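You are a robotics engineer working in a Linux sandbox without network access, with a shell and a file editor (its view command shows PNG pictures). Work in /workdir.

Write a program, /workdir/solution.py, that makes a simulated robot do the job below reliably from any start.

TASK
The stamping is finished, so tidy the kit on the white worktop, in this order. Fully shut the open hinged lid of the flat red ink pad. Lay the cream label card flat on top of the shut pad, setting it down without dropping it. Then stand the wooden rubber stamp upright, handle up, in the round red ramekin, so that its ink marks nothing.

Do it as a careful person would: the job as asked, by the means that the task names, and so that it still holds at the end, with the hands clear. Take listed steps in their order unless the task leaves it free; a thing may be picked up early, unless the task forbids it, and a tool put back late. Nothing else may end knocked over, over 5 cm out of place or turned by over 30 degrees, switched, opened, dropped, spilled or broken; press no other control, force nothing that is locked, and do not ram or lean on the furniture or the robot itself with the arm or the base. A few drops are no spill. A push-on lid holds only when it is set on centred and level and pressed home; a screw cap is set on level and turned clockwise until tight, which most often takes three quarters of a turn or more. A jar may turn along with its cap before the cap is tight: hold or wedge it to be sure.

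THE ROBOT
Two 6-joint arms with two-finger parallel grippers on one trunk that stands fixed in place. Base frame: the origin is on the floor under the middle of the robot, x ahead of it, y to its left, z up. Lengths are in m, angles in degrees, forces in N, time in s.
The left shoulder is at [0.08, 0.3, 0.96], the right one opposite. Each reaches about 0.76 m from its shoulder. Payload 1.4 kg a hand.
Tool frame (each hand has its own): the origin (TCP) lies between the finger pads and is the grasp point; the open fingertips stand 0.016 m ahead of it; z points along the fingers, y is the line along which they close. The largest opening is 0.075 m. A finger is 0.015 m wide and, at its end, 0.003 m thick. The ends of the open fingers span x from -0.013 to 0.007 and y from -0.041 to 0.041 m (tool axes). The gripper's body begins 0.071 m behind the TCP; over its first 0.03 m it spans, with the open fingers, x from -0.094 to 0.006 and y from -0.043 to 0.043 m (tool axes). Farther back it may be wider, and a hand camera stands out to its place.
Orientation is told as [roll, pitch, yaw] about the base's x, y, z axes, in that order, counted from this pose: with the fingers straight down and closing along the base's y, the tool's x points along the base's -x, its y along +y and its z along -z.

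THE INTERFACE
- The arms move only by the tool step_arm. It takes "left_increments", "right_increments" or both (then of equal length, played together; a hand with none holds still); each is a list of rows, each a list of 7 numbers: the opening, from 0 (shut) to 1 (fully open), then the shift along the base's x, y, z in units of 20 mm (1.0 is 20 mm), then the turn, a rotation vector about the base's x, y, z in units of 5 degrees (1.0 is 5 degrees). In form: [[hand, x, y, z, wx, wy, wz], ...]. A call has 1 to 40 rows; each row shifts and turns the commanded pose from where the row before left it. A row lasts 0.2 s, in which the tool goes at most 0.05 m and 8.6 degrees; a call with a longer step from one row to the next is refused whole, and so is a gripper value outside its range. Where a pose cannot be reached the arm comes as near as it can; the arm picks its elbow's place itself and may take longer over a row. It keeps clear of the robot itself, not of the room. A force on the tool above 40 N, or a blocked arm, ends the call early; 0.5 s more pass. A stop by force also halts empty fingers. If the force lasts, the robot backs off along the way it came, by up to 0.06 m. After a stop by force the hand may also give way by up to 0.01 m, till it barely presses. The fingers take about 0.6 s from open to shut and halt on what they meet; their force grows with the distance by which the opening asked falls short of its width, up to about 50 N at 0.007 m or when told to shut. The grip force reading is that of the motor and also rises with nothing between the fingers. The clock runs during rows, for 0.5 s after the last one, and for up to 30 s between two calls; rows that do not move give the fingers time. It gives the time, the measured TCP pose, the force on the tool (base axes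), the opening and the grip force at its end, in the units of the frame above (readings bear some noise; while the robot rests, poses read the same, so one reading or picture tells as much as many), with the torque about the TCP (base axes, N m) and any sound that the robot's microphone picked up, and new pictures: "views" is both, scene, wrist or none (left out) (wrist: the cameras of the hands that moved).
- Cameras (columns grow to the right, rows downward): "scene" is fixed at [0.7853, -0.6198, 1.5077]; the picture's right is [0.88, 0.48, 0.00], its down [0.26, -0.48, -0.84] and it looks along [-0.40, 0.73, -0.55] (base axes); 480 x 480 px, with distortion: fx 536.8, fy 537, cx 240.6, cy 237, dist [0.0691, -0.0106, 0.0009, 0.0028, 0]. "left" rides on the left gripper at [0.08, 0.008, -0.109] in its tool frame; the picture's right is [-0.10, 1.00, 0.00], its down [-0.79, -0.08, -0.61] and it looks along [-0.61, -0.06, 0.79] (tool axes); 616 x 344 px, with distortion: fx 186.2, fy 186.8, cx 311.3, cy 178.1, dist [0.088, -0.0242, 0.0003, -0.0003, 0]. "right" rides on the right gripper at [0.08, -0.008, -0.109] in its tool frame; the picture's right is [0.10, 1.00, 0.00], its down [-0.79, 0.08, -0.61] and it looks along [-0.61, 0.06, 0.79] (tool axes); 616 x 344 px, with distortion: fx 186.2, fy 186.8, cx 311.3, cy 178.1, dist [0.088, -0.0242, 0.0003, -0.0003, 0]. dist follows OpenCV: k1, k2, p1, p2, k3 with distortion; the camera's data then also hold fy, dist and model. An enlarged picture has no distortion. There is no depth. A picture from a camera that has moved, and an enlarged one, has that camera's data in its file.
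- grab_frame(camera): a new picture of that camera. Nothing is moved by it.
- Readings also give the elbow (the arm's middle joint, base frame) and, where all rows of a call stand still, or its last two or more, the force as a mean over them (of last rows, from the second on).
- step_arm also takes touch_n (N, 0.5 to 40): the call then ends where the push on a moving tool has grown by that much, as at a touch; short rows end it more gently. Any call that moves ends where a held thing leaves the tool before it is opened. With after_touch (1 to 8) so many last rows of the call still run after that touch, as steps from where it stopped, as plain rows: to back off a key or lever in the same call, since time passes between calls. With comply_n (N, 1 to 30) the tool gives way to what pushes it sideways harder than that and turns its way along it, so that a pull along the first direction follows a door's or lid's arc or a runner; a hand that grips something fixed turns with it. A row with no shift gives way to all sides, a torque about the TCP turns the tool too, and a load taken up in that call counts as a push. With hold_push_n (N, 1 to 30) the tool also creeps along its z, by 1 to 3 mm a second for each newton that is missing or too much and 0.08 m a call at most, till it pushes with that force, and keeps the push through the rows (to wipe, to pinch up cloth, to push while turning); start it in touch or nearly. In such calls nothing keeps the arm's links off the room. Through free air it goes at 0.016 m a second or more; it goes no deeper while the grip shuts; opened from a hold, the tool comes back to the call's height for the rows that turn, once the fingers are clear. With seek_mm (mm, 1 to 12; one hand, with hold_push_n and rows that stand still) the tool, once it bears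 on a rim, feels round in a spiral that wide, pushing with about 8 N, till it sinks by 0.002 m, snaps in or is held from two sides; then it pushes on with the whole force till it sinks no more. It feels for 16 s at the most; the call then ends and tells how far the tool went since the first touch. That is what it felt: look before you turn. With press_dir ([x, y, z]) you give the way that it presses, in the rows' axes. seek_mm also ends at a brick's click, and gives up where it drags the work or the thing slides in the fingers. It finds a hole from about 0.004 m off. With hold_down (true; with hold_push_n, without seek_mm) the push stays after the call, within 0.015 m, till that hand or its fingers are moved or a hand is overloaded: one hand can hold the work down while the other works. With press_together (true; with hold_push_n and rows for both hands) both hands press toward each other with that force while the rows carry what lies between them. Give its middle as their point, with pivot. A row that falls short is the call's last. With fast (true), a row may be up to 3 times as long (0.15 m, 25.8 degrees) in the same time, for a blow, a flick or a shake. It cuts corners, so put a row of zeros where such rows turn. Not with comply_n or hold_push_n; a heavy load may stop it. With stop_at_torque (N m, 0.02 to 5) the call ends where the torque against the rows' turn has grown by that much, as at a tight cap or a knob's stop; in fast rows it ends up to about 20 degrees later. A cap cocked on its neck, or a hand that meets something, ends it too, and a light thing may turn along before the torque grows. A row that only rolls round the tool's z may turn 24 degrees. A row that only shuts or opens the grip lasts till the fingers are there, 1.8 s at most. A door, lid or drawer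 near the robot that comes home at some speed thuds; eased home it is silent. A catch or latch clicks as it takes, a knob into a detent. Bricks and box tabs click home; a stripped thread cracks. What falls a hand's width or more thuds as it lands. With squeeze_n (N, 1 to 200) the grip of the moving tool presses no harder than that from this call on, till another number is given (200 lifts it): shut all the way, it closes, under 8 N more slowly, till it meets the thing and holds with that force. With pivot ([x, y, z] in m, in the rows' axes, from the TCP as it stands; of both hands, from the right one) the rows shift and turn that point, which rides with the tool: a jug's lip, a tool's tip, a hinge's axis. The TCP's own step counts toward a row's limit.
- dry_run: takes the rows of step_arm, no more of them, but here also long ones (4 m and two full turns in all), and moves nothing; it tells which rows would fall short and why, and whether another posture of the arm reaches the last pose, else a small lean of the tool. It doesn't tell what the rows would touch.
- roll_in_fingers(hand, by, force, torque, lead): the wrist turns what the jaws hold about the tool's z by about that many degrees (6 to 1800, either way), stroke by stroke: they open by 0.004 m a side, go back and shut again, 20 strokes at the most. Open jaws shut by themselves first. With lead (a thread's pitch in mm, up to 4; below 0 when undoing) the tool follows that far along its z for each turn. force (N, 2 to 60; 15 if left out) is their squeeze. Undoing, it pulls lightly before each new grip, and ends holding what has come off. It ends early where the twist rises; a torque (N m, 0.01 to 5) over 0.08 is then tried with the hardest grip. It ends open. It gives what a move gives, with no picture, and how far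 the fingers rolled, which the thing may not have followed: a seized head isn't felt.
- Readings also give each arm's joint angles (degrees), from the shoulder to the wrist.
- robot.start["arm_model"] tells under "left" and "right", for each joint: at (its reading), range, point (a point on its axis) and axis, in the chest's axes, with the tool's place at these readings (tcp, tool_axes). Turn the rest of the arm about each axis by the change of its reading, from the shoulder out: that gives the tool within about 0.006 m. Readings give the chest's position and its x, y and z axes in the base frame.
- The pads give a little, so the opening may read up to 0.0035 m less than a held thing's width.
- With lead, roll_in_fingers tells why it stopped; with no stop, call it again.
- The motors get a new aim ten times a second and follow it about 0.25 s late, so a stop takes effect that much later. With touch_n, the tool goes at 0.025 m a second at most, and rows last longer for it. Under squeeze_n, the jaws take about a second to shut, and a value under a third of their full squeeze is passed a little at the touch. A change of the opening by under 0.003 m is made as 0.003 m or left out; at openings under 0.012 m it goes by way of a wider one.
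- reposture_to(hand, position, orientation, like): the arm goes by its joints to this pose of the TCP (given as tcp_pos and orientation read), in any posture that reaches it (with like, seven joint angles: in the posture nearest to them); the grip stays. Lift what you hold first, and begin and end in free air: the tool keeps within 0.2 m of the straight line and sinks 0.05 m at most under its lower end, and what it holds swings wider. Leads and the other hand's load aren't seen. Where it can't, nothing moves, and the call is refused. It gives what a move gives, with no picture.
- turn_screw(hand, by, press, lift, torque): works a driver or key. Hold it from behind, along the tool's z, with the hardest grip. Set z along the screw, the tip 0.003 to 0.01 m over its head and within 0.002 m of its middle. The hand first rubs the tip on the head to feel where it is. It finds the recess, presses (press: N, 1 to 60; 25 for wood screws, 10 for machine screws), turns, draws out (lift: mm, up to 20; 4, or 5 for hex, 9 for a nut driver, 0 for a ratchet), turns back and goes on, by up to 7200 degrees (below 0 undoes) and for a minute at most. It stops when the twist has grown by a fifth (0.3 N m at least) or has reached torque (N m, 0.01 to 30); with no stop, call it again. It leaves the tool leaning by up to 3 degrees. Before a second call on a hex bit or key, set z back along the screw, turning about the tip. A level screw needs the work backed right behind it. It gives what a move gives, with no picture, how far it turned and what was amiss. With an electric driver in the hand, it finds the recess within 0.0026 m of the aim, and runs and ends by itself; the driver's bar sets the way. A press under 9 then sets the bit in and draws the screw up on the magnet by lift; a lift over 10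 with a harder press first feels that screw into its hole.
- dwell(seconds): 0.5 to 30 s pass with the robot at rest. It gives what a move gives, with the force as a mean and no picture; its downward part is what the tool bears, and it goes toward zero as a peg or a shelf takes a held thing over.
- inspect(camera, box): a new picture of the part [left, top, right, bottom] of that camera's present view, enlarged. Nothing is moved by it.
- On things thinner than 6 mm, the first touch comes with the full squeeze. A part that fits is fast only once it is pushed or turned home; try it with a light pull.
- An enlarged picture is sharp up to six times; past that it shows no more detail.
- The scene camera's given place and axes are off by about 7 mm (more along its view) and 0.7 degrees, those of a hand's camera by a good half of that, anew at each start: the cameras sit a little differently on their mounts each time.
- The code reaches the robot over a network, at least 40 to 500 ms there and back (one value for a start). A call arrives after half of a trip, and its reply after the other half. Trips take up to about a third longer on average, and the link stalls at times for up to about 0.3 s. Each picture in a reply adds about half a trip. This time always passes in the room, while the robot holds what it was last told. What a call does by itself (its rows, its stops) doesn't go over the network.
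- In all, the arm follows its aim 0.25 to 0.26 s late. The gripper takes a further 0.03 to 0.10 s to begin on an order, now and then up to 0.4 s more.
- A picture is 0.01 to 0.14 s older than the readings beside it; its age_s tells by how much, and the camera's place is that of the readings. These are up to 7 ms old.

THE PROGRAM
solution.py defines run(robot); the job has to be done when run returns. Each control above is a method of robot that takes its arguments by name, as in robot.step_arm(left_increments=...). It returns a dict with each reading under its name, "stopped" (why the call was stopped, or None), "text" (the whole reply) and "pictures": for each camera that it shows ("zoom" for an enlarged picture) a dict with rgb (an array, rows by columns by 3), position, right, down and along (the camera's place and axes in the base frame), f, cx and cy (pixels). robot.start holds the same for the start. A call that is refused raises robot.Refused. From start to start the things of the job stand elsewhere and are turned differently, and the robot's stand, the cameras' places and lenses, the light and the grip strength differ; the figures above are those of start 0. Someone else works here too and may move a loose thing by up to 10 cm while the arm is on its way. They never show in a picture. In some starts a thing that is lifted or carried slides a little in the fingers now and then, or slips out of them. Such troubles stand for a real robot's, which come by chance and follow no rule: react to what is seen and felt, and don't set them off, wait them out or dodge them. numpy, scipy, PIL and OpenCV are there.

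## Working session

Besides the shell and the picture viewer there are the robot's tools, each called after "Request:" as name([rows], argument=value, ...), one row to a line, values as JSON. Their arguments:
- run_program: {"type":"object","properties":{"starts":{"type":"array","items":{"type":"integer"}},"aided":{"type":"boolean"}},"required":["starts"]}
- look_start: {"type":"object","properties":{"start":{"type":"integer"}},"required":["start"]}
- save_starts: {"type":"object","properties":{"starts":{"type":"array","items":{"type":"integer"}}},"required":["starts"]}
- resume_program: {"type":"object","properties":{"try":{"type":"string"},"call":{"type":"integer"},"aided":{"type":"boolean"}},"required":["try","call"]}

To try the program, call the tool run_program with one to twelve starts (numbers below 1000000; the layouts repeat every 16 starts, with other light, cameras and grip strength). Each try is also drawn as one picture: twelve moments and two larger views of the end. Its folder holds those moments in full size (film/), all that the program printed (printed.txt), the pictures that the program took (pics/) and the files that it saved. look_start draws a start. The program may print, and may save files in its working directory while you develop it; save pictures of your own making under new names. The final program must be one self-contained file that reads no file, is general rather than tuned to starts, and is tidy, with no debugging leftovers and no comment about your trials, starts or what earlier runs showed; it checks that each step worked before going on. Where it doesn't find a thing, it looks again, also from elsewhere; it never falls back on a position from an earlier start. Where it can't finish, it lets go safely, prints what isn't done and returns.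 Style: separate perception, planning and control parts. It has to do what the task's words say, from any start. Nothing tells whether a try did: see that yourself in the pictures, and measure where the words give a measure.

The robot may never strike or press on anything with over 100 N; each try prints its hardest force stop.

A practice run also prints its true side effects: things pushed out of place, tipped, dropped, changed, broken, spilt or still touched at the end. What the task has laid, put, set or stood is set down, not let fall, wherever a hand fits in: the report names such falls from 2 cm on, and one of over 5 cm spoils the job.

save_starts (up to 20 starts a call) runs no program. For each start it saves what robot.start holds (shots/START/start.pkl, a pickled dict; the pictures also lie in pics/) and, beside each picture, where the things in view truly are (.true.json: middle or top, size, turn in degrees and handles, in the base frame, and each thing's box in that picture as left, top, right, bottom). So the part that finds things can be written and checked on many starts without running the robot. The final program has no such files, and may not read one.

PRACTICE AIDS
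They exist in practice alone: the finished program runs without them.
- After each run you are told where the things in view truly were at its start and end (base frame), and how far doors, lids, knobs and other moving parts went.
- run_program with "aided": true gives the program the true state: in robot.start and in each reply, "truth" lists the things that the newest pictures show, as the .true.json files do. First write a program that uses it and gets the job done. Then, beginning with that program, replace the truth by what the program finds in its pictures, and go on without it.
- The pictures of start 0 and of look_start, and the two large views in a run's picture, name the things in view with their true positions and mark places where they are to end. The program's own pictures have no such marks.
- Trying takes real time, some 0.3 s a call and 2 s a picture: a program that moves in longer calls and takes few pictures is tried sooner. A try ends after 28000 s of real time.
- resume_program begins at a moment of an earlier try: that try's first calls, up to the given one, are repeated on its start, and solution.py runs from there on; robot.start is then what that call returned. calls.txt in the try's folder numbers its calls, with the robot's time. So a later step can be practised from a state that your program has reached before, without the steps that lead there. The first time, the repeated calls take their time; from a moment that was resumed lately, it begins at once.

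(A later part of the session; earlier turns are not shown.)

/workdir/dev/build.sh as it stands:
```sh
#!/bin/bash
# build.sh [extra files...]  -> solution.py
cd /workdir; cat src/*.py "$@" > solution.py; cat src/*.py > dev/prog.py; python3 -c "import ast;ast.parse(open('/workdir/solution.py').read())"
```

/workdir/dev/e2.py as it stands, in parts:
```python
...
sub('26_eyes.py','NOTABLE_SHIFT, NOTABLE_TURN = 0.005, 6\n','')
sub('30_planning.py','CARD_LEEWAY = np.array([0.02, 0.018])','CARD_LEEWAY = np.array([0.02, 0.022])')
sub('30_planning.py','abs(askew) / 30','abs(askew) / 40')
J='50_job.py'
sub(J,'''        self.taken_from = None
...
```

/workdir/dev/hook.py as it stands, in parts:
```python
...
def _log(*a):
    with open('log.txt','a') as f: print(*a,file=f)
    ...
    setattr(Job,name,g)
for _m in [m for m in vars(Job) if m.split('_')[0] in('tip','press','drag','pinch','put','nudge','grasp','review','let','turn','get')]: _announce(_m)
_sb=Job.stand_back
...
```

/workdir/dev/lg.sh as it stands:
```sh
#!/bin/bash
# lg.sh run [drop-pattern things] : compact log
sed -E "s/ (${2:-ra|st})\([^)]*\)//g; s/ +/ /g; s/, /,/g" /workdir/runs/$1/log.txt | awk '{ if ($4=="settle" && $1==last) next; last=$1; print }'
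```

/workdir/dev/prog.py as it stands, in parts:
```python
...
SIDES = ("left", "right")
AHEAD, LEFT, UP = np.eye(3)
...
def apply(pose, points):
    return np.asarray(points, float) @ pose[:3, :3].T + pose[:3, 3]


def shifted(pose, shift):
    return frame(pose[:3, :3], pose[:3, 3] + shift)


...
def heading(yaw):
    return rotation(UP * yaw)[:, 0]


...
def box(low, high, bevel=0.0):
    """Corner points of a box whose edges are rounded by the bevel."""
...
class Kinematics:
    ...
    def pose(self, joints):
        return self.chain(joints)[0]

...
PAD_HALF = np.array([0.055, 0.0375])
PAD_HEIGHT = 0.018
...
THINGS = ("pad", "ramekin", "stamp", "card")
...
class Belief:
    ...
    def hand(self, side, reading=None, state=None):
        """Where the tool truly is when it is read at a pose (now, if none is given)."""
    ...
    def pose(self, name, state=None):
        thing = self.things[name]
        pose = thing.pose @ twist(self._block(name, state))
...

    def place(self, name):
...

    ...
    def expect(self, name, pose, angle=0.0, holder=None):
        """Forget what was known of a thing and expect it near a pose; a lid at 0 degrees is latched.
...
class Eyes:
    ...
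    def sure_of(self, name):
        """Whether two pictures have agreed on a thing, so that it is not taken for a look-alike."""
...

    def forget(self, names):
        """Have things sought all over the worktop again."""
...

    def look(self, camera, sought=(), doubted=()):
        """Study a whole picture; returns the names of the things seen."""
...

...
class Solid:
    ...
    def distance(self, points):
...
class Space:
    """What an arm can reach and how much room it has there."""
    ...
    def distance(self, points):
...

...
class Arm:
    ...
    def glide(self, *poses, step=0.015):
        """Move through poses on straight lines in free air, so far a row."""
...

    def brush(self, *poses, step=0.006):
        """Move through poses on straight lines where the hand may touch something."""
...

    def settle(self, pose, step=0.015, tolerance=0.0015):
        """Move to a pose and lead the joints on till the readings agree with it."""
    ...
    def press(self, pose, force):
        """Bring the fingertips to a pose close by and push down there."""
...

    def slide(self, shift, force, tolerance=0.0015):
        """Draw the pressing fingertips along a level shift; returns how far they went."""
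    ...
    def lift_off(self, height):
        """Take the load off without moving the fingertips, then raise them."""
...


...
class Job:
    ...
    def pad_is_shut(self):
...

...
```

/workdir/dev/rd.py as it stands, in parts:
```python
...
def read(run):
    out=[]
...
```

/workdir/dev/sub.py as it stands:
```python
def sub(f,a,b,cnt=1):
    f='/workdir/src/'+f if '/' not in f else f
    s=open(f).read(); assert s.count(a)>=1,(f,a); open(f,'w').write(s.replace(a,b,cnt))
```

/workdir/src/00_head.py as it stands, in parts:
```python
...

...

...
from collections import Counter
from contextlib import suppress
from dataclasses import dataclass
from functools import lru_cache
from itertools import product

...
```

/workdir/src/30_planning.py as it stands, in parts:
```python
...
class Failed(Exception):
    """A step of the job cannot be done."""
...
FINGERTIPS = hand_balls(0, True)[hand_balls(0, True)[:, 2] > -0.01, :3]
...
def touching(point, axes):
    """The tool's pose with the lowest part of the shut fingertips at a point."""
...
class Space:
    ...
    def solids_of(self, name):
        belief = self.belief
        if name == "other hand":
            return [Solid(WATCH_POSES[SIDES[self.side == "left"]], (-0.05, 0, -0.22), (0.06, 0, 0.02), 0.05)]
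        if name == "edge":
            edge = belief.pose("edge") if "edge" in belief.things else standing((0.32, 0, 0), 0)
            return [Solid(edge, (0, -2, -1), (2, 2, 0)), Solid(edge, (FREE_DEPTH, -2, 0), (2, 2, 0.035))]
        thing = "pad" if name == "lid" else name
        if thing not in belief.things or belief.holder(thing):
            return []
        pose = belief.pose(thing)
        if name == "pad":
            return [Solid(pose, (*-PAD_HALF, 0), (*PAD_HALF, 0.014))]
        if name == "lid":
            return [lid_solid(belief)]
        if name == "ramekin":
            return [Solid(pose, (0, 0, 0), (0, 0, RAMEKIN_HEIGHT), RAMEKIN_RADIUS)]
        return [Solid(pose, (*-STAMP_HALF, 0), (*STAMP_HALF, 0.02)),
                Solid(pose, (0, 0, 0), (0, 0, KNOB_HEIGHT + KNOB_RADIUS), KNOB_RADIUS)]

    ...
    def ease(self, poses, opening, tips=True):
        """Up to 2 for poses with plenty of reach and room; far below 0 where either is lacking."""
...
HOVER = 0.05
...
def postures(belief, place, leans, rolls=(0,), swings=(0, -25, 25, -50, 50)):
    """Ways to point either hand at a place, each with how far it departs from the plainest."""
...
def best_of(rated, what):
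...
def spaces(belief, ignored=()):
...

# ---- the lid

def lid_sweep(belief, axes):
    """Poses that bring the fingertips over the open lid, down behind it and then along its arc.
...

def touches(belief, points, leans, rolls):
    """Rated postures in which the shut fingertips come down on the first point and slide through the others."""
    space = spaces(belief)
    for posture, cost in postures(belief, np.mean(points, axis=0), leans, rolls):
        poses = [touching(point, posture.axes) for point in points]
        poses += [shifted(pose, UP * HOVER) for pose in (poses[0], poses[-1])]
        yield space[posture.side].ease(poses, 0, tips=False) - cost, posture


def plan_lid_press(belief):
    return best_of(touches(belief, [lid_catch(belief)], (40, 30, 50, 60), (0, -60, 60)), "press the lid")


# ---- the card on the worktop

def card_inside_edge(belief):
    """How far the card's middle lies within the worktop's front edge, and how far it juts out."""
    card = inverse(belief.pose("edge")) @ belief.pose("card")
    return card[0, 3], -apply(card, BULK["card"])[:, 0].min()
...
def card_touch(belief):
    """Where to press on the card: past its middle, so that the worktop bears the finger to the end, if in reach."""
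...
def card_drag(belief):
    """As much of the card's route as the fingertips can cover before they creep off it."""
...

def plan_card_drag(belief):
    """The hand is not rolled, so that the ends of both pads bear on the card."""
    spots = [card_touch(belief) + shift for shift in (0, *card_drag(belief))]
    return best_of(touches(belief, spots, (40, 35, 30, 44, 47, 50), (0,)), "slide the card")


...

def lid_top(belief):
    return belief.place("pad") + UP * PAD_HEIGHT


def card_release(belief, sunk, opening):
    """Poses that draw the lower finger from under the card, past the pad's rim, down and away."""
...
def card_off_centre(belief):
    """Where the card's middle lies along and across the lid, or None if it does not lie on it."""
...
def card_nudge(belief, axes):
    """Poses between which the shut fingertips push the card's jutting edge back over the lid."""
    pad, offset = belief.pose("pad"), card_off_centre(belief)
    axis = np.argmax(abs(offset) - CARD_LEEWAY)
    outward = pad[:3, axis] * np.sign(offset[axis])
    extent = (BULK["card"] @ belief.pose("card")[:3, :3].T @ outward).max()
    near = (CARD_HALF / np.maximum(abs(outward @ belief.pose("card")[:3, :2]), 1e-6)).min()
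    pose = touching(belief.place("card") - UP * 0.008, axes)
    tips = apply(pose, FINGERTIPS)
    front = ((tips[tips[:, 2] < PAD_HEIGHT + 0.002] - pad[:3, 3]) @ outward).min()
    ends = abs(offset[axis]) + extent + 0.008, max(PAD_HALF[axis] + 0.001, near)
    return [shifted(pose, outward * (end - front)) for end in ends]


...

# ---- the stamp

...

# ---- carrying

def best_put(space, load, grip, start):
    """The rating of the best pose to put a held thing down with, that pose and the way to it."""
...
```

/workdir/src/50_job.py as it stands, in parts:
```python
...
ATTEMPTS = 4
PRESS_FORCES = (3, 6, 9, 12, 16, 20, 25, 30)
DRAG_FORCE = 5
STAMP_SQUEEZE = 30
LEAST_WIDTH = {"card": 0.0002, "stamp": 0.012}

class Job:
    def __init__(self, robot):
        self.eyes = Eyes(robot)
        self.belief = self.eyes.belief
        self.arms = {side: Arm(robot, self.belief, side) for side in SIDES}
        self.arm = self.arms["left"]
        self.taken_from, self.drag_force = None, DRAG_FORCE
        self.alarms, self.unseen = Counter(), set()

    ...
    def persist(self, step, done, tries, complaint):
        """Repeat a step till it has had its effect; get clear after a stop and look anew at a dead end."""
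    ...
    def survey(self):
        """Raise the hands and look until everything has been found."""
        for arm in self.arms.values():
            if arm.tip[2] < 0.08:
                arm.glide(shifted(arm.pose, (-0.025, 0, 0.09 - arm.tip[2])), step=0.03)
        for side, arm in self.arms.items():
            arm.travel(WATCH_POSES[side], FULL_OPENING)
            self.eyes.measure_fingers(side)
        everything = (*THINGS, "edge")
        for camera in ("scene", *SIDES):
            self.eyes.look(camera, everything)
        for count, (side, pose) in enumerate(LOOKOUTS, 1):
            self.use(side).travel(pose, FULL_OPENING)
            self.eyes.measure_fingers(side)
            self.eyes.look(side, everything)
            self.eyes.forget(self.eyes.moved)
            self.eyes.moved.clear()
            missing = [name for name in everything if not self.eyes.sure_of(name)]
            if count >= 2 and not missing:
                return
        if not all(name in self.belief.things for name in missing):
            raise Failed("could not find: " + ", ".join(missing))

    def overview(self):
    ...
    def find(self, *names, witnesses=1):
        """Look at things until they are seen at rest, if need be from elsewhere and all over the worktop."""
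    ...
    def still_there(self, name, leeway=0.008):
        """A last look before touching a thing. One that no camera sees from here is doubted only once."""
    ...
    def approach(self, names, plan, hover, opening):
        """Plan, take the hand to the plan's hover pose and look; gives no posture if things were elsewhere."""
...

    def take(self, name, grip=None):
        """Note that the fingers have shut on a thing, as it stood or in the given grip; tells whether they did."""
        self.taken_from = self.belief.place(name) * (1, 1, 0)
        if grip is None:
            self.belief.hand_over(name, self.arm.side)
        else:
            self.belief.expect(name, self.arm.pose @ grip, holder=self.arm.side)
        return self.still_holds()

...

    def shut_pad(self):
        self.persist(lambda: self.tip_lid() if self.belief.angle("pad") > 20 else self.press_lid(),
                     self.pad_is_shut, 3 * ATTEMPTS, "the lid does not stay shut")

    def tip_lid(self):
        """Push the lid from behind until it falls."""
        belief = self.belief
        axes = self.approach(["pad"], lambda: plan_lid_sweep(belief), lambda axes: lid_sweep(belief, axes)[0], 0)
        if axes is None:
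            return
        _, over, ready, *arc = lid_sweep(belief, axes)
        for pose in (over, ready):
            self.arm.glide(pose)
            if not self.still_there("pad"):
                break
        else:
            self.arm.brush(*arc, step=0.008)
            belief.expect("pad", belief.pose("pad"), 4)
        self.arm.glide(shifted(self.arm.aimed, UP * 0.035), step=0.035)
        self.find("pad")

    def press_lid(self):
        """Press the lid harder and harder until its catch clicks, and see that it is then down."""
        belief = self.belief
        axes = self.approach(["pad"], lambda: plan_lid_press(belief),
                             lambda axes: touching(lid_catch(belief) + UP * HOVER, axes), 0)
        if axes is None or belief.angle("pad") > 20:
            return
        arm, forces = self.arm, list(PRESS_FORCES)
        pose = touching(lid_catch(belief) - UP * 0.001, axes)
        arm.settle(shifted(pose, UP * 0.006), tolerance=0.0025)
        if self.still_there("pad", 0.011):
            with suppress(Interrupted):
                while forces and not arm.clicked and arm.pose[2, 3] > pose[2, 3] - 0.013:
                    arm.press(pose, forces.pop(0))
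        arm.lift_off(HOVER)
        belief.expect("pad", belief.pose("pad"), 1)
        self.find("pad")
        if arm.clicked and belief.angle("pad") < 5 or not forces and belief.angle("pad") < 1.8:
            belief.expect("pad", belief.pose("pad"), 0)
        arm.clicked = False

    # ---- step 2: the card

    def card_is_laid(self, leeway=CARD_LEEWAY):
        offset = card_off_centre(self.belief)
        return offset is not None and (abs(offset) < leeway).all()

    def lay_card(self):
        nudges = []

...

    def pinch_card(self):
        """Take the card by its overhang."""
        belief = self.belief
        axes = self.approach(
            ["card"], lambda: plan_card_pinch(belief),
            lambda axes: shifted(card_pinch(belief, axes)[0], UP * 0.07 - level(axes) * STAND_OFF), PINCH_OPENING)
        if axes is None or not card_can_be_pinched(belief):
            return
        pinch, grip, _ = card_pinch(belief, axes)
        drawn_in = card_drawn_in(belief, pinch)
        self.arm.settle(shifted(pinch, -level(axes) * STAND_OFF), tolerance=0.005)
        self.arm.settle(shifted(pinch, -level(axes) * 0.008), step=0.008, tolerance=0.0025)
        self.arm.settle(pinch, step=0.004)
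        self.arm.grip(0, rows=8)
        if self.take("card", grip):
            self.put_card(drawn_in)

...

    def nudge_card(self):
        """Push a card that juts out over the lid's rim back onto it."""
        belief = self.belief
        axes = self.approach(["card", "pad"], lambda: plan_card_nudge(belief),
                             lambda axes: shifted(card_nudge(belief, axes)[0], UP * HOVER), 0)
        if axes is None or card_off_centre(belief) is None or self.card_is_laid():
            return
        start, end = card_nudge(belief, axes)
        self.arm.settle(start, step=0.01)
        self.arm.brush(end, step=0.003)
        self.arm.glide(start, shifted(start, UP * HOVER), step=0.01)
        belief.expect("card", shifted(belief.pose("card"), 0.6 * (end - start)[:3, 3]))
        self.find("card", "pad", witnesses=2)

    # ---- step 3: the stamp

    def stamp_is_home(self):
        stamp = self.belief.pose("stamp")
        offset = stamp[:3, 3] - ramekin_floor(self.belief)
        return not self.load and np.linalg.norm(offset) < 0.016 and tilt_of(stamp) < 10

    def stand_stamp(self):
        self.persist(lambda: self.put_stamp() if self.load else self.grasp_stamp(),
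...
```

```bash
cd /workdir/dev; export OMP_NUM_THREADS=1 OPENBLAS_NUM_THREADS=1
python3 - <<'E'
from sub import sub
sub('30_planning.py','''def plan_card_drag(belief):
    """The hand is not rolled, so that the ends of both pads bear on the card."""
    spots = [card_touch(belief) + shift for shift in (0, *card_drag(belief))]
    return best_of(touches(belief, spots, (40, 35, 30, 44, 47, 50), (0,)), "slide the card")
''','''def plan_card_drag(belief):
    """The hand is not rolled, so that the ends of both pads bear on the card."""
    spots = [card_touch(belief) + shift for shift in (0, *card_drag(belief))]
    return best_of(touches(belief, spots, (40, 35, 30, 44, 47, 50), (0,)), "slide the card")
''')
sub('30_planning.py','''def lid_top(belief):
    return belief.place("pad") + UP * PAD_HEIGHT


''','')
sub('30_planning.py','''def touches(belief, points''','''def lid_top(belief):
    return belief.place("pad") + UP * PAD_HEIGHT


def touches(belief, points''')
sub('30_planning.py','''"press the lid")

''','''"press the lid")


def plan_pad_drag(belief, shift):
    spots = [lid_top(belief), lid_top(belief) + shift]
    return best_of(touches(belief, spots, (40, 30, 50, 60), (0, -60, 60)), "slide the pad")

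''')
sub('50_job.py','''DRAG_FORCE = 5
''','''DRAG_FORCE = 5
PAD_LEEWAY = 0.04  # how far the pad may be left from where the hand found it
''')
sub('50_job.py','''        self.taken_from, self.drag_force = None, DRAG_FORCE
''','''        self.taken_from, self.drag_force, self.pad_shove = None, DRAG_FORCE, np.zeros(3)
''')
sub('50_job.py','''        if not all(name in self.belief.things for name in missing):
            raise Failed("could not find: " + ", ".join(missing))
''','''        if not all(self.eyes.sightings[name] for name in missing):
            raise Failed("could not find: " + ", ".join(missing))
''')
sub('50_job.py','''    # ---- carrying

''','''    # ---- sliding and carrying

    def drag(self, name, plan, spot, route):
        """Slide a thing under the shut fingertips, by the functions that give the spot to press and the route."""
        belief = self.belief
        axes = self.approach([name], plan, lambda axes: touching(spot(belief) + UP * HOVER, axes), 0)
        if axes is None:
            return
        arm, start, shifts, gone = self.arm, belief.place(name), route(belief), np.zeros(3)
        arm.settle(touching(spot(belief) + UP * 0.005, axes), tolerance=0.0025)
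        arm.press(touching(spot(belief), axes), self.drag_force)
        for shift in shifts if self.still_there(name) else []:
            gone += arm.slide(shift - gone, self.drag_force)
        arm.lift_off(HOVER)
        belief.expect(name, shifted(belief.pose(name), 0.9 * gone))
        self.find(name)
        followed, way = np.linalg.norm(belief.place(name) - start), np.linalg.norm(gone)
        if followed < 0.15 * way - 0.003 and self.drag_force == 2 * DRAG_FORCE:
            raise Failed(f"the {name} does not slide")
        if followed < 0.6 * way - 0.003:
            self.drag_force = min(self.drag_force + 2, 2 * DRAG_FORCE)

''')
s=open('/workdir/src/50_job.py').read()
a=s.index('        belief = self.belief\n        axes = self.approach(["card"], lambda: plan_card_drag'); b=s.index('    def pinch_card')
s=s[:a]+'        self.drag("card", lambda: plan_card_drag(self.belief), card_touch, card_drag)\n\n'+s[b:]
open('/workdir/src/50_job.py','w').write(s)
sub('50_job.py','''                     self.pad_is_shut, 3 * ATTEMPTS, "the lid does not stay shut")
''','''                     self.pad_is_shut, 3 * ATTEMPTS, "the lid does not stay shut")
        try:
            self.persist(self.return_pad, lambda: np.linalg.norm(self.pad_shove) < PAD_LEEWAY, ATTEMPTS, "it sticks")
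        except Failed as reason:
            print(f"Not done: slide the pad back to its place ({reason}).")
''')
sub('50_job.py','''        for pose in (over, ready):
            self.arm.glide(pose)
            if not self.still_there("pad"):
                break
        else:
            self.arm.brush(*arc, step=0.008)
            belief.expect("pad", belief.pose("pad"), 4)
        self.arm.glide(shifted(self.arm.aimed, UP * 0.035), step=0.035)
        self.find("pad")
''','''        for pose in (over, ready):
            self.arm.glide(pose)
            if not self.still_there("pad"):
                self.arm.glide(shifted(pose, UP * 0.035), step=0.035)
                return self.find("pad")
        with self.pushing_pad():
            self.arm.brush(*arc, step=0.008)
            belief.expect("pad", belief.pose("pad"), 4)
            self.arm.glide(shifted(arc[-1], UP * 0.035), step=0.035)
            self.find("pad")
''')
sub('50_job.py','''        if self.still_there("pad", 0.011):
            with suppress(Interrupted):
                while forces and not arm.clicked and arm.pose[2, 3] > pose[2, 3] - 0.013:
                    arm.press(pose, forces.pop(0))
        arm.lift_off(HOVER)
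        belief.expect("pad", belief.pose("pad"), 1)
        self.find("pad")
''','''        if not self.still_there("pad", 0.011):
            arm.lift_off(HOVER)
            return self.find("pad")
        with self.pushing_pad():
            with suppress(Interrupted):
                while forces and not arm.clicked and arm.pose[2, 3] > pose[2, 3] - 0.013:
                    arm.press(pose, forces.pop(0))
            arm.lift_off(HOVER)
            belief.expect("pad", belief.pose("pad"), 1)
            self.find("pad")
''')
sub('50_job.py','''        arm.clicked = False

''','''        arm.clicked = False

    def return_pad(self):
        """Slide the shut pad back toward its place after it has shifted under the hand."""
        shift = self.pad_shove * (0.85 * PAD_LEEWAY / np.linalg.norm(self.pad_shove) - 1)
        with self.pushing_pad():
            self.drag("pad", lambda: plan_pad_drag(self.belief, shift), lid_top, lambda belief: [shift])

''')
sub('50_job.py','''    def shut_pad(self):
''','''    @contextmanager
    def pushing_pad(self):
        """Add up how far the pad goes while the hand is on it."""
        before = self.belief.place("pad")
        yield
        self.pad_shove += (self.belief.place("pad") - before) * (1, 1, 0)

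    def shut_pad(self):
''')
sub('00_head.py','from contextlib import suppress','from contextlib import contextmanager, suppress')
E
sed -i "s/'let','turn','get')/'let','turn','get','return') and m!='drag'/" hook.py
./build.sh dev/hook.py; time python3 mock.py 0
```

```text
Done: the pad is shut, the card lies on it and the stamp stands in the ramekin.
tip16 press28 drag37 pinch47 put58 grasp70 put81 review102 calls 109 sim 109s real 20s
   card [-3. -4. 18.] stamp [-0.  0.  8.] lid 0
real	0m21.165s
user	0m20.344s
sys	0m0.487s
```

```bash
cd /workdir/dev; export OMP_NUM_THREADS=1 OPENBLAS_NUM_THREADS=1
python3 - <<'E'
from sub import sub
sub('50_job.py','''        everything = (*THINGS, "edge")
        for camera in ("scene", *SIDES):
            self.eyes.look(camera, everything)
''','''        everything, seen = (*THINGS, "edge"), set()
        for camera in ("scene", *SIDES):
            seen |= self.eyes.look(camera, everything)
''')
sub('50_job.py','''            self.eyes.look(side, everything)
            self.eyes.forget(self.eyes.moved)
            self.eyes.moved.clear()
            missing = [name for name in everything if not self.eyes.sure_of(name)]
''','''            seen |= self.eyes.look(side, everything)
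            self.eyes.forget(self.eyes.moved)
            self.eyes.moved.clear()
            missing = {name for name in everything if not self.eyes.sure_of(name)}
''')
sub('50_job.py','''        if not all(self.eyes.sightings[name] for name in missing):
            raise Failed("could not find: " + ", ".join(missing))
''','''        if missing - seen:
            raise Failed("could not find: " + ", ".join(sorted(missing - seen)))
''')
E
./build.sh dev/hook.py; python3 mock.py 5
```

```text
Done: the pad is shut, the card lies on it and the stamp stands in the ramekin.
tip16 press28 drag37 drag48 pinch58 put69 grasp81 put92 review113 calls 122 sim 117s real 23s
   card [-9. -3. 18.] stamp [-0. -0.  8.] lid 0
```

Request:
run_program(starts=[220,9,2,223,224,225], aided=true)

```text
start 220: the program ran to its end; ended at 256 s after 166 calls; force stops 0; side effects: none; picture: runs/022_start220/film.png
truly, at the start (base frame, m): ink pad lid middle [0.616, -0.081, 0.955], turned to 92.2 degrees (shut 0.0, open 180.0); label card middle [0.451, -0.013, 0.911], turned 110.0 degrees; ink pad middle [0.602, -0.041, 0.917], turned -160.0 degrees; rubber stamp middle [0.47, 0.35, 0.949], turned -9.0 degrees; ramekin middle [0.63, 0.209, 0.933], turned -162.0 degrees; dish cloth middle [0.536, -0.281, 0.911], its own corners [[0.381, -0.122, 0.911], [0.378, -0.425, 0.911], [0.682, -0.433, 0.911], [0.684, -0.131, 0.911]], 100% lying open; sponge middle [0.54, -0.495, 0.926]; top drawer middle [0.624, 0.017, 0.786], slid to 0.0 (shut 0.0, open 0.475)
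truly, at the end (base frame, m): ink pad lid middle [0.602, -0.041, 0.925], turned to 0.0 degrees (shut 0.0, open 180.0); label card middle [0.61, -0.045, 0.928], turned 162.0 degrees; ink pad middle [0.602, -0.041, 0.917], turned -160.0 degrees; rubber stamp middle [0.631, 0.208, 0.957], turned -25.0 degrees; ramekin middle [0.63, 0.209, 0.933], turned -162.0 degrees; dish cloth middle [0.536, -0.281, 0.911], its own corners [[0.381, -0.122, 0.911], [0.378, -0.425, 0.911], [0.682, -0.433, 0.911], [0.684, -0.131, 0.911]], 100% lying open
truly, parts that move: ink pad lid turns from 0 (shut) to 180 (open) degrees: 92.2 at the start, -0 to 92.2 on the way, 0 at the end; top drawer slides from 0 (shut) to 475 (open) mm: 0 at the start, 0 to 0 on the way, 0 at the end; kettle switch turns from 0 (shut) to 14 (open) degrees: 0 at the start, 0 to 0 on the way, 0 at the end; second drawer slides from 0 (shut) to 475 (open) mm: 0 at the start, 0 to 0 on the way, 0 at the end; kettle lid turns from 0 (shut) to 82 (open) degrees: -0 at the start, -0 to -0 on the way, -0 at the end
Done: the pad is shut, the card lies on it and the stamp stands in the ramekin.
tip22 press34 drag50 pinch68 drag75 pinch91 put105 grasp121 put135 review159 calls 166 sim 256s real 457s

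start 9: the program ran to its end; ended at 273 s after 205 calls; force stops 0; side effects: ink pad was pushed out of place; picture: runs/022_start9/film.png
truly, at the start (base frame, m): ink pad lid middle [0.521, 0.083, 0.955], turned to 92.2 degrees (shut 0.0, open 180.0); label card middle [0.538, -0.025, 0.911], turned 38.0 degrees; ink pad middle [0.526, 0.125, 0.917], turned 174.0 degrees; rubber stamp middle [0.414, 0.187, 0.949], turned 179.0 degrees; ramekin middle [0.467, 0.304, 0.933], turned -135.0 degrees; dish cloth middle [0.536, -0.281, 0.911], its own corners [[0.381, -0.122, 0.911], [0.378, -0.425, 0.911], [0.682, -0.433, 0.911], [0.684, -0.131, 0.911]], 100% lying open; sponge middle [0.54, -0.495, 0.926]; top drawer middle [0.624, 0.017, 0.786], slid to 0.0 (shut 0.0, open 0.475)
truly, at the end (base frame, m): ink pad lid middle [0.575, 0.159, 0.925], turned to -0.0 degrees (shut 0.0, open 180.0); label card middle [0.585, 0.141, 0.928], turned 16.0 degrees; ink pad middle [0.575, 0.158, 0.917], turned 171.0 degrees; rubber stamp middle [0.469, 0.304, 0.957], turned -162.0 degrees; ramekin middle [0.467, 0.304, 0.933], turned -135.0 degrees; dish cloth middle [0.536, -0.281, 0.911], its own corners [[0.381, -0.122, 0.911], [0.378, -0.425, 0.911], [0.682, -0.433, 0.911], [0.684, -0.131, 0.911]], 100% lying open
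truly, parts that move: ink pad lid turns from 0 (shut) to 180 (open) degrees: 92.2 at the start, -0 to 92.2 on the way, -0 at the end; top drawer slides from 0 (shut) to 475 (open) mm: 0 at the start, 0 to 0 on the way, 0 at the end; kettle switch turns from 0 (shut) to 14 (open) degrees: 0 at the start, 0 to 0 on the way, 0 at the end; second drawer slides from 0 (shut) to 475 (open) mm: 0 at the start, 0 to 0 on the way, 0 at the end; kettle lid turns from 0 (shut) to 82 (open) degrees: -0 at the start, -0 to -0 on the way, -0 at the end; third drawer slides from 0 (shut) to 475 (open) mm: 0 at the start, 0 to 0 on the way, 0 at the end
Not done: slide the pad back to its place (it sticks).
Done: the pad is shut, the card lies on it and the stamp stands in the ramekin.
tip15 press27 return41 return54 return68 return80 drag95 drag115 pinch136 put150 grasp168 put179 review198 calls 205 sim 273s real 516s

start 2: the program ran to its end; ended at 168 s after 143 calls; force stops 0; side effects: none; picture: runs/022_start2/film.png
truly, at the start (base frame, m): ink pad lid middle [0.378, 0.134, 0.955], turned to 92.2 degrees (shut 0.0, open 180.0); label card middle [0.457, 0.034, 0.911], turned 84.0 degrees; ink pad middle [0.418, 0.147, 0.917], turned 108.0 degrees; rubber stamp middle [0.444, 0.368, 0.949], turned -107.0 degrees; ramekin middle [0.566, 0.29, 0.933], turned -158.0 degrees; sponge middle [0.49, -0.445, 0.926]; dish cloth middle [0.486, -0.231, 0.911], its own corners [[0.331, -0.072, 0.911], [0.328, -0.375, 0.911], [0.632, -0.383, 0.911], [0.634, -0.081, 0.911]], 100% lying open; kraft soap box middle [0.71, 0.33, 0.926], turned -90.0 degrees; top drawer middle [0.574, 0.067, 0.786], slid to 0.0 (shut 0.0, open 0.475); kraft soap box middle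 [0.71, 0.18, 0.926], turned -90.0 degrees
truly, at the end (base frame, m): ink pad lid middle [0.41, 0.142, 0.925], turned to 0.0 degrees (shut 0.0, open 180.0); label card middle [0.396, 0.137, 0.928], turned 108.0 degrees; ink pad middle [0.409, 0.142, 0.917], turned 107.0 degrees; rubber stamp middle [0.561, 0.293, 0.957], turned -117.0 degrees; ramekin middle [0.566, 0.29, 0.933], turned -158.0 degrees; dish cloth middle [0.485, -0.232, 0.911], its own corners [[0.327, -0.076, 0.911], [0.329, -0.378, 0.911], [0.633, -0.382, 0.911], [0.631, -0.08, 0.911]], 100% lying open; sponge middle [0.49, -0.445, 0.926]
truly, parts that move: ink pad lid turns from 0 (shut) to 180 (open) degrees: 92.2 at the start, -0 to 92.2 on the way, 0 at the end; top drawer slides from 0 (shut) to 475 (open) mm: 0 at the start, 0 to 0 on the way, 0 at the end; second drawer slides from 0 (shut) to 475 (open) mm: 0 at the start, 0 to 0 on the way, 0 at the end; kettle switch turns from 0 (shut) to 14 (open) degrees: 0 at the start, 0 to 0 on the way, 0 at the end
Done: the pad is shut, the card lies on it and the stamp stands in the ramekin.
tip13 press25 drag37 drag49 drag61 pinch74 put84 grasp97 put108 review136 calls 143 sim 168s real 401s

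start 223: the program ran to its end; ended at 208 s after 166 calls; force stops 0; side effects: none; picture: runs/022_start223/film.png
truly, at the start (base frame, m): ink pad lid middle [0.539, 0.154, 0.955], turned to 92.2 degrees (shut 0.0, open 180.0); label card middle [0.461, -0.052, 0.911], turned -100.0 degrees; ink pad middle [0.573, 0.127, 0.917], turned 51.0 degrees; rubber stamp middle [0.488, 0.342, 0.949], turned -147.0 degrees; ramekin middle [0.644, 0.288, 0.933], turned -29.0 degrees; dish cloth middle [0.536, -0.281, 0.911], its own corners [[0.381, -0.122, 0.911], [0.378, -0.425, 0.911], [0.682, -0.433, 0.911], [0.684, -0.131, 0.911]], 100% lying open; sponge middle [0.54, -0.495, 0.926]; top drawer middle [0.624, 0.017, 0.786], slid to 0.0 (shut 0.0, open 0.475)
truly, at the end (base frame, m): ink pad lid middle [0.562, 0.133, 0.925], turned to 0.0 degrees (shut 0.0, open 180.0); label card middle [0.548, 0.145, 0.928], turned -126.0 degrees; ink pad middle [0.562, 0.133, 0.917], turned 51.0 degrees; rubber stamp middle [0.645, 0.287, 0.957], turned -153.0 degrees; ramekin middle [0.644, 0.288, 0.933], turned -29.0 degrees; dish cloth middle [0.536, -0.281, 0.911], its own corners [[0.381, -0.122, 0.911], [0.378, -0.425, 0.911], [0.682, -0.433, 0.911], [0.684, -0.131, 0.911]], 100% lying open
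truly, parts that move: ink pad lid turns from 0 (shut) to 180 (open) degrees: 92.2 at the start, -0 to 92.2 on the way, 0 at the end; top drawer slides from 0 (shut) to 475 (open) mm: 0 at the start, 0 to 0 on the way, 0 at the end; second drawer slides from 0 (shut) to 475 (open) mm: 0 at the start, 0 to 0 on the way, 0 at the end; kettle switch turns from 0 (shut) to 14 (open) degrees: 0 at the start, 0 to 0 on the way, 0 at the end
Done: the pad is shut, the card lies on it and the stamp stands in the ramekin.
tip25 press37 drag53 drag65 drag76 pinch88 put100 grasp113 put128 review159 calls 166 sim 208s real 391s

start 224: the program ran to its end; ended at 216 s after 137 calls; force stops 0; side effects: none; picture: runs/022_start224/film.png
truly, at the start (base frame, m): ink pad lid middle [0.642, 0.049, 0.955], turned to 92.2 degrees (shut 0.0, open 180.0); label card middle [0.424, 0.064, 0.911], turned 127.0 degrees; ink pad middle [0.659, 0.089, 0.917], turned 157.0 degrees; rubber stamp middle [0.426, 0.255, 0.949], turned -152.0 degrees; ramekin middle [0.627, 0.289, 0.933], turned -110.0 degrees; sponge middle [0.54, -0.395, 0.926]; dish cloth middle [0.536, -0.181, 0.911], its own corners [[0.381, -0.022, 0.911], [0.378, -0.325, 0.911], [0.682, -0.333, 0.911], [0.684, -0.031, 0.911]], 100% lying open; top drawer middle [0.624, 0.117, 0.786], slid to 0.0 (shut 0.0, open 0.475); second drawer middle [0.624, 0.117, 0.641], slid to 0.0 (shut 0.0, open 0.475)
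truly, at the end (base frame, m): ink pad lid middle [0.658, 0.083, 0.925], turned to 0.0 degrees (shut 0.0, open 180.0); label card middle [0.646, 0.068, 0.928], turned 149.0 degrees; ink pad middle [0.658, 0.082, 0.917], turned 157.0 degrees; rubber stamp middle [0.63, 0.289, 0.957], turned -146.0 degrees; ramekin middle [0.627, 0.289, 0.933], turned -110.0 degrees; dish cloth middle [0.536, -0.181, 0.911], its own corners [[0.381, -0.022, 0.911], [0.378, -0.325, 0.911], [0.682, -0.333, 0.911], [0.684, -0.031, 0.911]], 100% lying open; sponge middle [0.54, -0.395, 0.926]
truly, parts that move: ink pad lid turns from 0 (shut) to 180 (open) degrees: 92.2 at the start, -0 to 92.2 on the way, 0 at the end; top drawer slides from 0 (shut) to 475 (open) mm: 0 at the start, 0 to 0 on the way, 0 at the end; second drawer slides from 0 (shut) to 475 (open) mm: 0 at the start, 0 to 0 on the way, 0 at the end; kettle switch turns from 0 (shut) to 14 (open) degrees: 0 at the start, 0 to 0 on the way, 0 at the end; kettle lid turns from 0 (shut) to 82 (open) degrees: -0 at the start, -0 to -0 on the way, -0 at the end
Done: the pad is shut, the card lies on it and the stamp stands in the ramekin.
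tip22 press35 drag47 pinch63 put78 grasp91 put107 review130 calls 137 sim 216s real 389s

start 225: the program ran to its end; ended at 213 s after 158 calls; force stops 0; side effects: none; picture: runs/022_start225/film.png
truly, at the start (base frame, m): ink pad lid middle [0.558, 0.06, 0.955], turned to 92.2 degrees (shut 0.0, open 180.0); label card middle [0.497, 0.108, 0.911], turned -42.0 degrees; ink pad middle [0.601, 0.06, 0.917], turned 90.0 degrees; rubber stamp middle [0.615, 0.262, 0.949], turned -77.0 degrees; ramekin middle [0.512, 0.344, 0.933], turned -7.0 degrees; dish cloth middle [0.536, -0.231, 0.911], its own corners [[0.381, -0.072, 0.911], [0.378, -0.375, 0.911], [0.682, -0.383, 0.911], [0.684, -0.081, 0.911]], 100% lying open; sponge middle [0.54, -0.445, 0.926]; top drawer middle [0.624, 0.067, 0.786], slid to 0.0 (shut 0.0, open 0.475)
truly, at the end (base frame, m): ink pad lid middle [0.651, 0.108, 0.925], turned to 0.0 degrees (shut 0.0, open 180.0); label card middle [0.647, 0.11, 0.928], turned -87.0 degrees; ink pad middle [0.651, 0.108, 0.917], turned 104.0 degrees; rubber stamp middle [0.513, 0.344, 0.957], turned -67.0 degrees; ramekin middle [0.512, 0.344, 0.933], turned -7.0 degrees; dish cloth middle [0.536, -0.231, 0.911], its own corners [[0.381, -0.072, 0.911], [0.378, -0.375, 0.911], [0.682, -0.383, 0.911], [0.684, -0.081, 0.911]], 100% lying open; sponge middle [0.54, -0.445, 0.926]
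truly, parts that move: ink pad lid turns from 0 (shut) to 180 (open) degrees: 92.2 at the start, -0 to 92.9 on the way, 0 at the end; top drawer slides from 0 (shut) to 475 (open) mm: 0 at the start, 0 to 0 on the way, 0 at the end; kettle switch turns from 0 (shut) to 14 (open) degrees: 0 at the start, 0 to 0 on the way, 0 at the end; second drawer slides from 0 (shut) to 475 (open) mm: 0 at the start, 0 to 0 on the way, 0 at the end
Done: the pad is shut, the card lies on it and the stamp stands in the ramekin.
tip25 tip37 press48 drag57 drag70 pinch83 put95 grasp109 put127 review151 calls 158 sim 213s real 352s
```

```bash
cd /workdir; dev/lg.sh 022_start9 'ra|st|ca' | sed -n '/tip_lid/,/drag_card/p' | grep -v "^ v" | cut -c1-150; dev/lg.sh 022_start225 'ra|st|ca' | sed -n '/tip_lid/,/press_lid/p' | grep -v "^ v" | cut -c1-150
```

```text
== tip_lid 15
 18 25s l grip tip[473,136,180] err[0.2,0.7,-2.2] w0.0 T pa(526,125,0,y174,t0) lid92.2
 19 30s l travel tip[495,61,129] err[-1.1,0.4,-3.0] w0.0 T pa(526,125,0,y174,t0) lid92.2
 21 32s l glide tip[521,62,91] err[0.2,-2.7,0.8] w0.0 T pa(526,125,0,y174,t0) lid92.2
 23 34s l glide tip[520,63,67] err[-0.8,-1.3,-0.8] w0.0 T pa(526,125,0,y174,t0) lid92.2
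 25 38s l brush tip[532,140,49] err[1.4,2.0,-0.0] w0.0 T pa(575,175,0,y174,t0) lid3.7
 26 39s l glide tip[532,139,83] err[1.3,1.9,-0.7] w0.0 T pa(575,175,0,y174,t0) lid3.6
== press_lid 27
 30 47s l travel tip[584,193,76] err[0.9,2.8,1.2] w0.0 T pa(575,175,0,y174,t0) lid3.6
 32 49s l glide tip[581,193,26] err[-1.0,0.6,-3.8] w0.0 T pa(575,175,0,y174,t0) lid3.6
 35 52s l settle tip[582,191,29] err[0.3,-1.5,-0.8] w0.0 T pa(575,175,0,y174,t0) lid3.6
 37 54s l press tip[582,191,23] err[0.3,-1.4,-1.2] w0.0 T pa(577,175,0,y174,t0) lid2.7
 38 56s l press tip[582,191,21] err[0.1,-1.1,-2.7] w0.0 T pa(577,175,0,y174,t0) lid2.4
 !! 39 click None
 39 57s l press tip[582,191,18] err[-0.3,-0.9,-6.0] w0.0 T pa(577,175,0,y174,t0) lid-0.0
 40 60s l glide tip[585,191,70] err[2.7,-0.6,1.6] w0.0 T pa(577,175,0,y174,t0) lid0.0
== return_pad 41
 44 63s l travel tip[584,172,81] err[2.5,-0.0,8.6] w0.0 T pa(577,174,0,y174,t0) lid-0.0
 46 65s l glide tip[582,170,23] err[-0.8,0.7,-3.3] w0.0 T pa(577,174,0,y174,t0) lid-0.0
 48 67s l settle tip[582,170,27] err[-0.6,0.5,-0.3] w0.0 T pa(577,174,0,y174,t0) lid0.0
 49 68s l press tip[580,168,21] err[-3.5,-1.1,-1.1] w0.0 T pa(581,175,0,y174,t0) lid0.0
 52 72s l slide tip[550,143,22] err[-1.4,2.0,-1.3] w0.0 T pa(567,166,0,y174,t0) lid0.0
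 53 74s l glide tip[549,144,74] err[-0.8,0.7,2.0] w0.0 T pa(567,166,0,y174,t0) lid0.0
== return_pad 54
 57 78s l travel tip[571,167,74] err[-1.2,2.7,2.4] w0.0 T pa(567,166,0,y174,t0) lid0.0
 59 80s l glide tip[569,163,22] err[-2.4,0.8,-4.5] w0.0 T pa(567,165,0,y174,t0) lid-0.0
 61 82s l settle tip[571,162,27] err[-0.1,-0.2,0.0] w0.0 T pa(567,165,0,y174,t0) lid0.0
 62 84s l press tip[567,162,20] err[-3.4,-0.8,-2.1] w0.0 T pa(571,167,0,y174,t0) lid0.0
 66 88s l slide tip[545,142,22] err[-2.5,-1.2,-2.0] w0.0 T pa(566,164,0,y174,t0) lid0.0
 67 90s l glide tip[545,141,71] err[-0.5,-1.0,-0.5] w0.0 T pa(567,165,0,y174,t0) lid0.0
== return_pad 68
 71 93s l travel tip[572,162,71] err[0.5,-0.8,-1.0] w0.0 T pa(567,164,0,y174,t0) lid0.0
 73 95s l glide tip[569,161,24] err[-0.8,0.0,-2.7] w0.0 T pa(567,164,0,y174,t0) lid0.0
 74 96s l settle tip[570,161,25] err[0.1,-0.1,-1.5] w0.0 T pa(567,164,0,y174,t0) lid-0.0
 75 98s l press tip[564,157,19] err[-5.7,-4.1,-1.9] w0.0 T pa(572,166,0,y174,t0) lid0.0
 78 101s l slide tip[546,141,20] err[-3.8,-3.6,-2.2] w0.0 T pa(565,161,0,y173,t0) lid0.0
 79 103s l glide tip[546,141,72] err[0.4,-0.1,1.9] w0.0 T pa(564,162,0,y172,t0) lid0.0
== return_pad 80
 83 106s l travel tip[566,165,71] err[-1.4,4.7,-0.7] w0.0 T pa(564,161,0,y172,t0) lid0.0
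 88 111s l glide tip[568,156,23] err[-0.7,1.1,-3.6] w0.0 T pa(564,161,0,y172,t0) lid0.0
 90 113s l settle tip[568,156,28] err[-0.2,0.5,1.2] w0.0 T pa(564,161,0,y172,t0) lid0.0
 91 115s l press tip[561,152,19] err[-6.8,-3.3,-2.1] w0.0 T pa(572,164,0,y172,t0) lid-0.0
 94 118s l glide tip[565,150,74] err[1.9,-2.5,2.6] w0.0 T pa(577,167,0,y171,t0) lid0.0
== drag_card 95
== tip_lid 25
 28 50s l grip tip[534,195,157] err[0.5,-1.5,-2.6] w0.0 T pa(601,60,0,y90,t0) lid92.2
 29 52s l travel tip[524,70,130] err[0.6,-1.4,-2.6] w0.0 T pa(601,60,0,y90,t0) lid92.2
 31 54s l glide tip[547,58,91] err[0.5,-3.4,1.0] w0.0 T pa(601,60,0,y90,t0) lid92.2
 33 56s l glide tip[546,61,59] err[-1.2,-0.9,-8.6] w0.0 T pa(651,108,0,y104,t0) lid92.9
 36 58s l glide tip[547,62,99] err[0.1,0.4,-4.0] w0.0 T pa(651,108,0,y104,t0) lid92.9
== tip_lid 37
 40 62s l travel tip[570,103,127] err[0.5,-0.4,-0.3] w0.0 T pa(651,108,0,y104,t0) lid92.9
 42 64s l glide tip[598,94,98] err[1.5,-0.6,8.4] w0.0 T pa(651,108,0,y104,t0) lid92.9
 44 66s l glide tip[596,96,64] err[-0.6,0.5,-3.1] w0.0 T pa(651,108,0,y104,t0) lid92.9
 46 70s l brush tip[668,113,47] err[-1.4,0.2,-1.3] w0.0 T pa(651,108,0,y104,t0) lid3.6
 47 71s l glide tip[668,112,77] err[-1.4,-0.5,-6.4] w0.0 T pa(651,108,0,y104,t0) lid3.6
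== press_lid 48
```

```bash
cd /workdir/dev; export OMP_NUM_THREADS=1 OPENBLAS_NUM_THREADS=1
python3 - <<'E'
from sub import sub
p='/workdir/src/50_job.py'; s=open(p).read()
a=s.index('    def drag(self, name'); b=s.index('    def take(self')
s=s[:a]+'''    def push(self, name, start, end):
        """Lower the shut fingertips beside a thing, push it with them and lift them off."""
        self.arm.settle(start, step=0.01)
        self.arm.brush(end, step=0.003)
        self.arm.glide(start, shifted(start, UP * HOVER), step=0.01)
        self.belief.expect(name, shifted(self.belief.pose(name), 0.6 * (end - start)[:3, 3]))

'''+s[b:]
s=s.replace('# ---- sliding and carrying','# ---- pushing and carrying')
s=s.replace('''        self.drag("card", lambda: plan_card_drag(self.belief), card_touch, card_drag)
''','''        belief = self.belief
        axes = self.approach(["card"], lambda: plan_card_drag(belief),
                             lambda axes: touching(card_touch(belief) + UP * HOVER, axes), 0)
        if axes is None:
            return
        arm, start, route, gone = self.arm, belief.place("card"), card_drag(belief), np.zeros(3)
        arm.settle(touching(card_touch(belief) + UP * 0.005, axes), tolerance=0.0025)
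        arm.press(touching(card_touch(belief), axes), self.drag_force)
        for shift in route if self.still_there("card") else []:
            gone += arm.slide(shift - gone, self.drag_force)
        arm.lift_off(HOVER)
        belief.expect("card", shifted(belief.pose("card"), 0.9 * gone))
        self.find("card")
        followed, way = np.linalg.norm(belief.place("card") - start), np.linalg.norm(gone)
        if followed < 0.15 * way - 0.003 and self.drag_force == 2 * DRAG_FORCE:
            raise Failed("the card does not slide")
        if followed < 0.6 * way - 0.003:
            self.drag_force = min(self.drag_force + 2, 2 * DRAG_FORCE)
''')
a=s.index('    def return_pad'); b=s.index('    # ---- step 2')
s=s[:a]+'''    def return_pad(self):
        """Push the shut pad back toward its place after it has shifted under the hand."""
        stroke = partial(pad_return, self.belief, self.pad_shove)
        axes = self.approach(["pad"], lambda: plan_push(self.belief, "pad", stroke),
                             lambda axes: shifted(stroke(axes)[0], UP * HOVER), 0)
        if axes is not None:
            with self.pushing_pad():
                self.push("pad", *stroke(axes))
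                self.find("pad")

'''+s[b:]
a=s.index('    def nudge_card'); b=s.index('    # ---- step 3')
s=s[:a]+'''    def nudge_card(self):
        """Push a card that juts out over the lid's rim back onto it."""
        stroke = partial(card_nudge, self.belief)
        axes = self.approach(["card", "pad"], lambda: plan_push(self.belief, "card", stroke),
                             lambda axes: shifted(stroke(axes)[0], UP * HOVER), 0)
        if axes is not None and card_off_centre(self.belief) is not None and not self.card_is_laid():
            self.push("card", *stroke(axes))
            self.find("card", "pad", witnesses=2)

'''+s[b:]
s=s.replace('slide the pad back to its place','push the pad back to its place').replace('ATTEMPTS, "it sticks")','ATTEMPTS, "it stays off")')
open(p,'w').write(s)
p='/workdir/src/30_planning.py'; s=open(p).read()
a=s.index('def plan_pad_drag'); b=s.index('# ---- the card on the worktop')
s=s[:a]+'''def pad_return(belief, shove, axes):
    """Poses between which the shut fingertips push square on one side of the pad, undoing most of a shove."""
    pad = belief.pose("pad")
    along = shove @ pad[:3, :2]
    axis = np.argmax(abs(along))
    return beside(pad[:3, 3] + UP * 0.006, pad[:3, axis] * np.sign(along[axis]),
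                  PAD_HALF[axis] + np.array([0.012, 0.022 - abs(along[axis])]), axes)


'''+s[b:]
a=s.index('    pose = touching(belief.place("card") - UP * 0.008, axes)'); b=s.index('# ---- the stamp')
s=s[:a]+'''    return beside(belief.place("card") - UP * 0.008, outward,
                  (extent + 0.008, max(PAD_HALF[axis] + 0.001, near) - abs(offset[axis])), axes)


'''+s[b:]
s=s.replace('''# ---- the lid

''','''def beside(point, outward, distances, axes):
    """Poses with the shut fingertips down at a point's height and at distances outward of it."""
    pose = touching(point, axes)
    tips = apply(pose, FINGERTIPS)
    front = ((tips[tips[:, 2] < PAD_HEIGHT + 0.002] - point) @ outward).min()
    return [shifted(pose, outward * (distance - front)) for distance in distances]


def plan_push(belief, name, stroke):
    """A posture in which to push a thing between the two poses that a function gives for the tool's axes."""
    before, after = spaces(belief), spaces(belief, ("pad", "lid") if name == "pad" else ())

    def rate(posture):
        start, end = stroke(posture.axes)
        return min(before[posture.side].ease([shifted(start, UP * HOVER), start], 0, tips=False),
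                   after[posture.side].ease([end], 0, tips=False))

    choices = postures(belief, belief.place(name), (40, 30, 50, 60), (0, -60, 60))
    return best_of(((rate(posture) - cost, posture) for posture, cost in choices), "push the " + name)


# ---- the lid

''')
open(p,'w').write(s)
sub('00_head.py','import lru_cache','import lru_cache, partial')
E
sed -i "s/ and m!='drag'//" hook.py
./build.sh dev/hook.py; python3 mock.py 5; grep -n "reposture\|  4[01] " ../runs/022_start9/calls.txt | head; sed -n 38,44p ../runs/022_start9/calls.txt | cut -c1-100
```

```text
Done: the pad is shut, the card lies on it and the stamp stands in the ramekin.
tip16 press28 drag37 drag48 pinch58 put69 grasp81 put92 review113 calls 122 sim 117s real 20s
   card [-9. -3. 18.] stamp [-0. -0.  8.] lid 0
2:2 2.7 s reposture_to
4:4 5.5 s reposture_to
38 55.9 s step_arm
39 57.3 s step_arm
40 59.7 s step_arm
41 59.8 s inspect
42 60.4 s grab_frame
43 60.8 s inspect
44 62.6 s step_arm
```

```bash
cd /workdir/dev; export OMP_NUM_THREADS=1 OPENBLAS_NUM_THREADS=1
cat > x_push.py <<'E'

# ---- dev: pretend the pad was shoved, push it back, stop
_tip=Job.press_lid
def _t(self):
    _tip(self); b=self.belief
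    if self.pad_is_shut() and np.linalg.norm(self.pad_shove)<.04:
        sp=Space(b,'left',('pad','lid','edge','other hand')); pts=apply(b.pose('pad'),box((*-PAD_HALF,0),(*PAD_HALF,.01))); r=np.random.default_rng(int(b.place('pad')[1]%1*1e5))
        for _ in range(99):
            d=heading(r.uniform(0,360))*r.uniform(.06,.09); q=np.vstack([pts-d*k for k in(.3,.5,.7)])
            if sp.distance(q).min()>.01 and q[:,0].min()>b.place('edge')[0] and q[:,0].max()<b.place('edge')[0]+.33 and np.linalg.norm(b.place('pad')-d*.6-b.place('card'))>.11: break
        self.pad_shove+=d; _log('== SHOVE',(d*1000).round())
Job.press_lid=_t
Job.lay_card=Job.stand_stamp=Job.review=lambda self:None
E
./build.sh dev/hook.py dev/x_push.py; python3 mock.py 5 | tail -3
```

```text
Done: the pad is shut, the card lies on it and the stamp stands in the ramekin.
tip16 press28 return37 return45 return53 return61 calls 69 sim 78s real 12s
   card [ 58. 117.   0.] stamp [ 150. -129.    0.] lid 0
```

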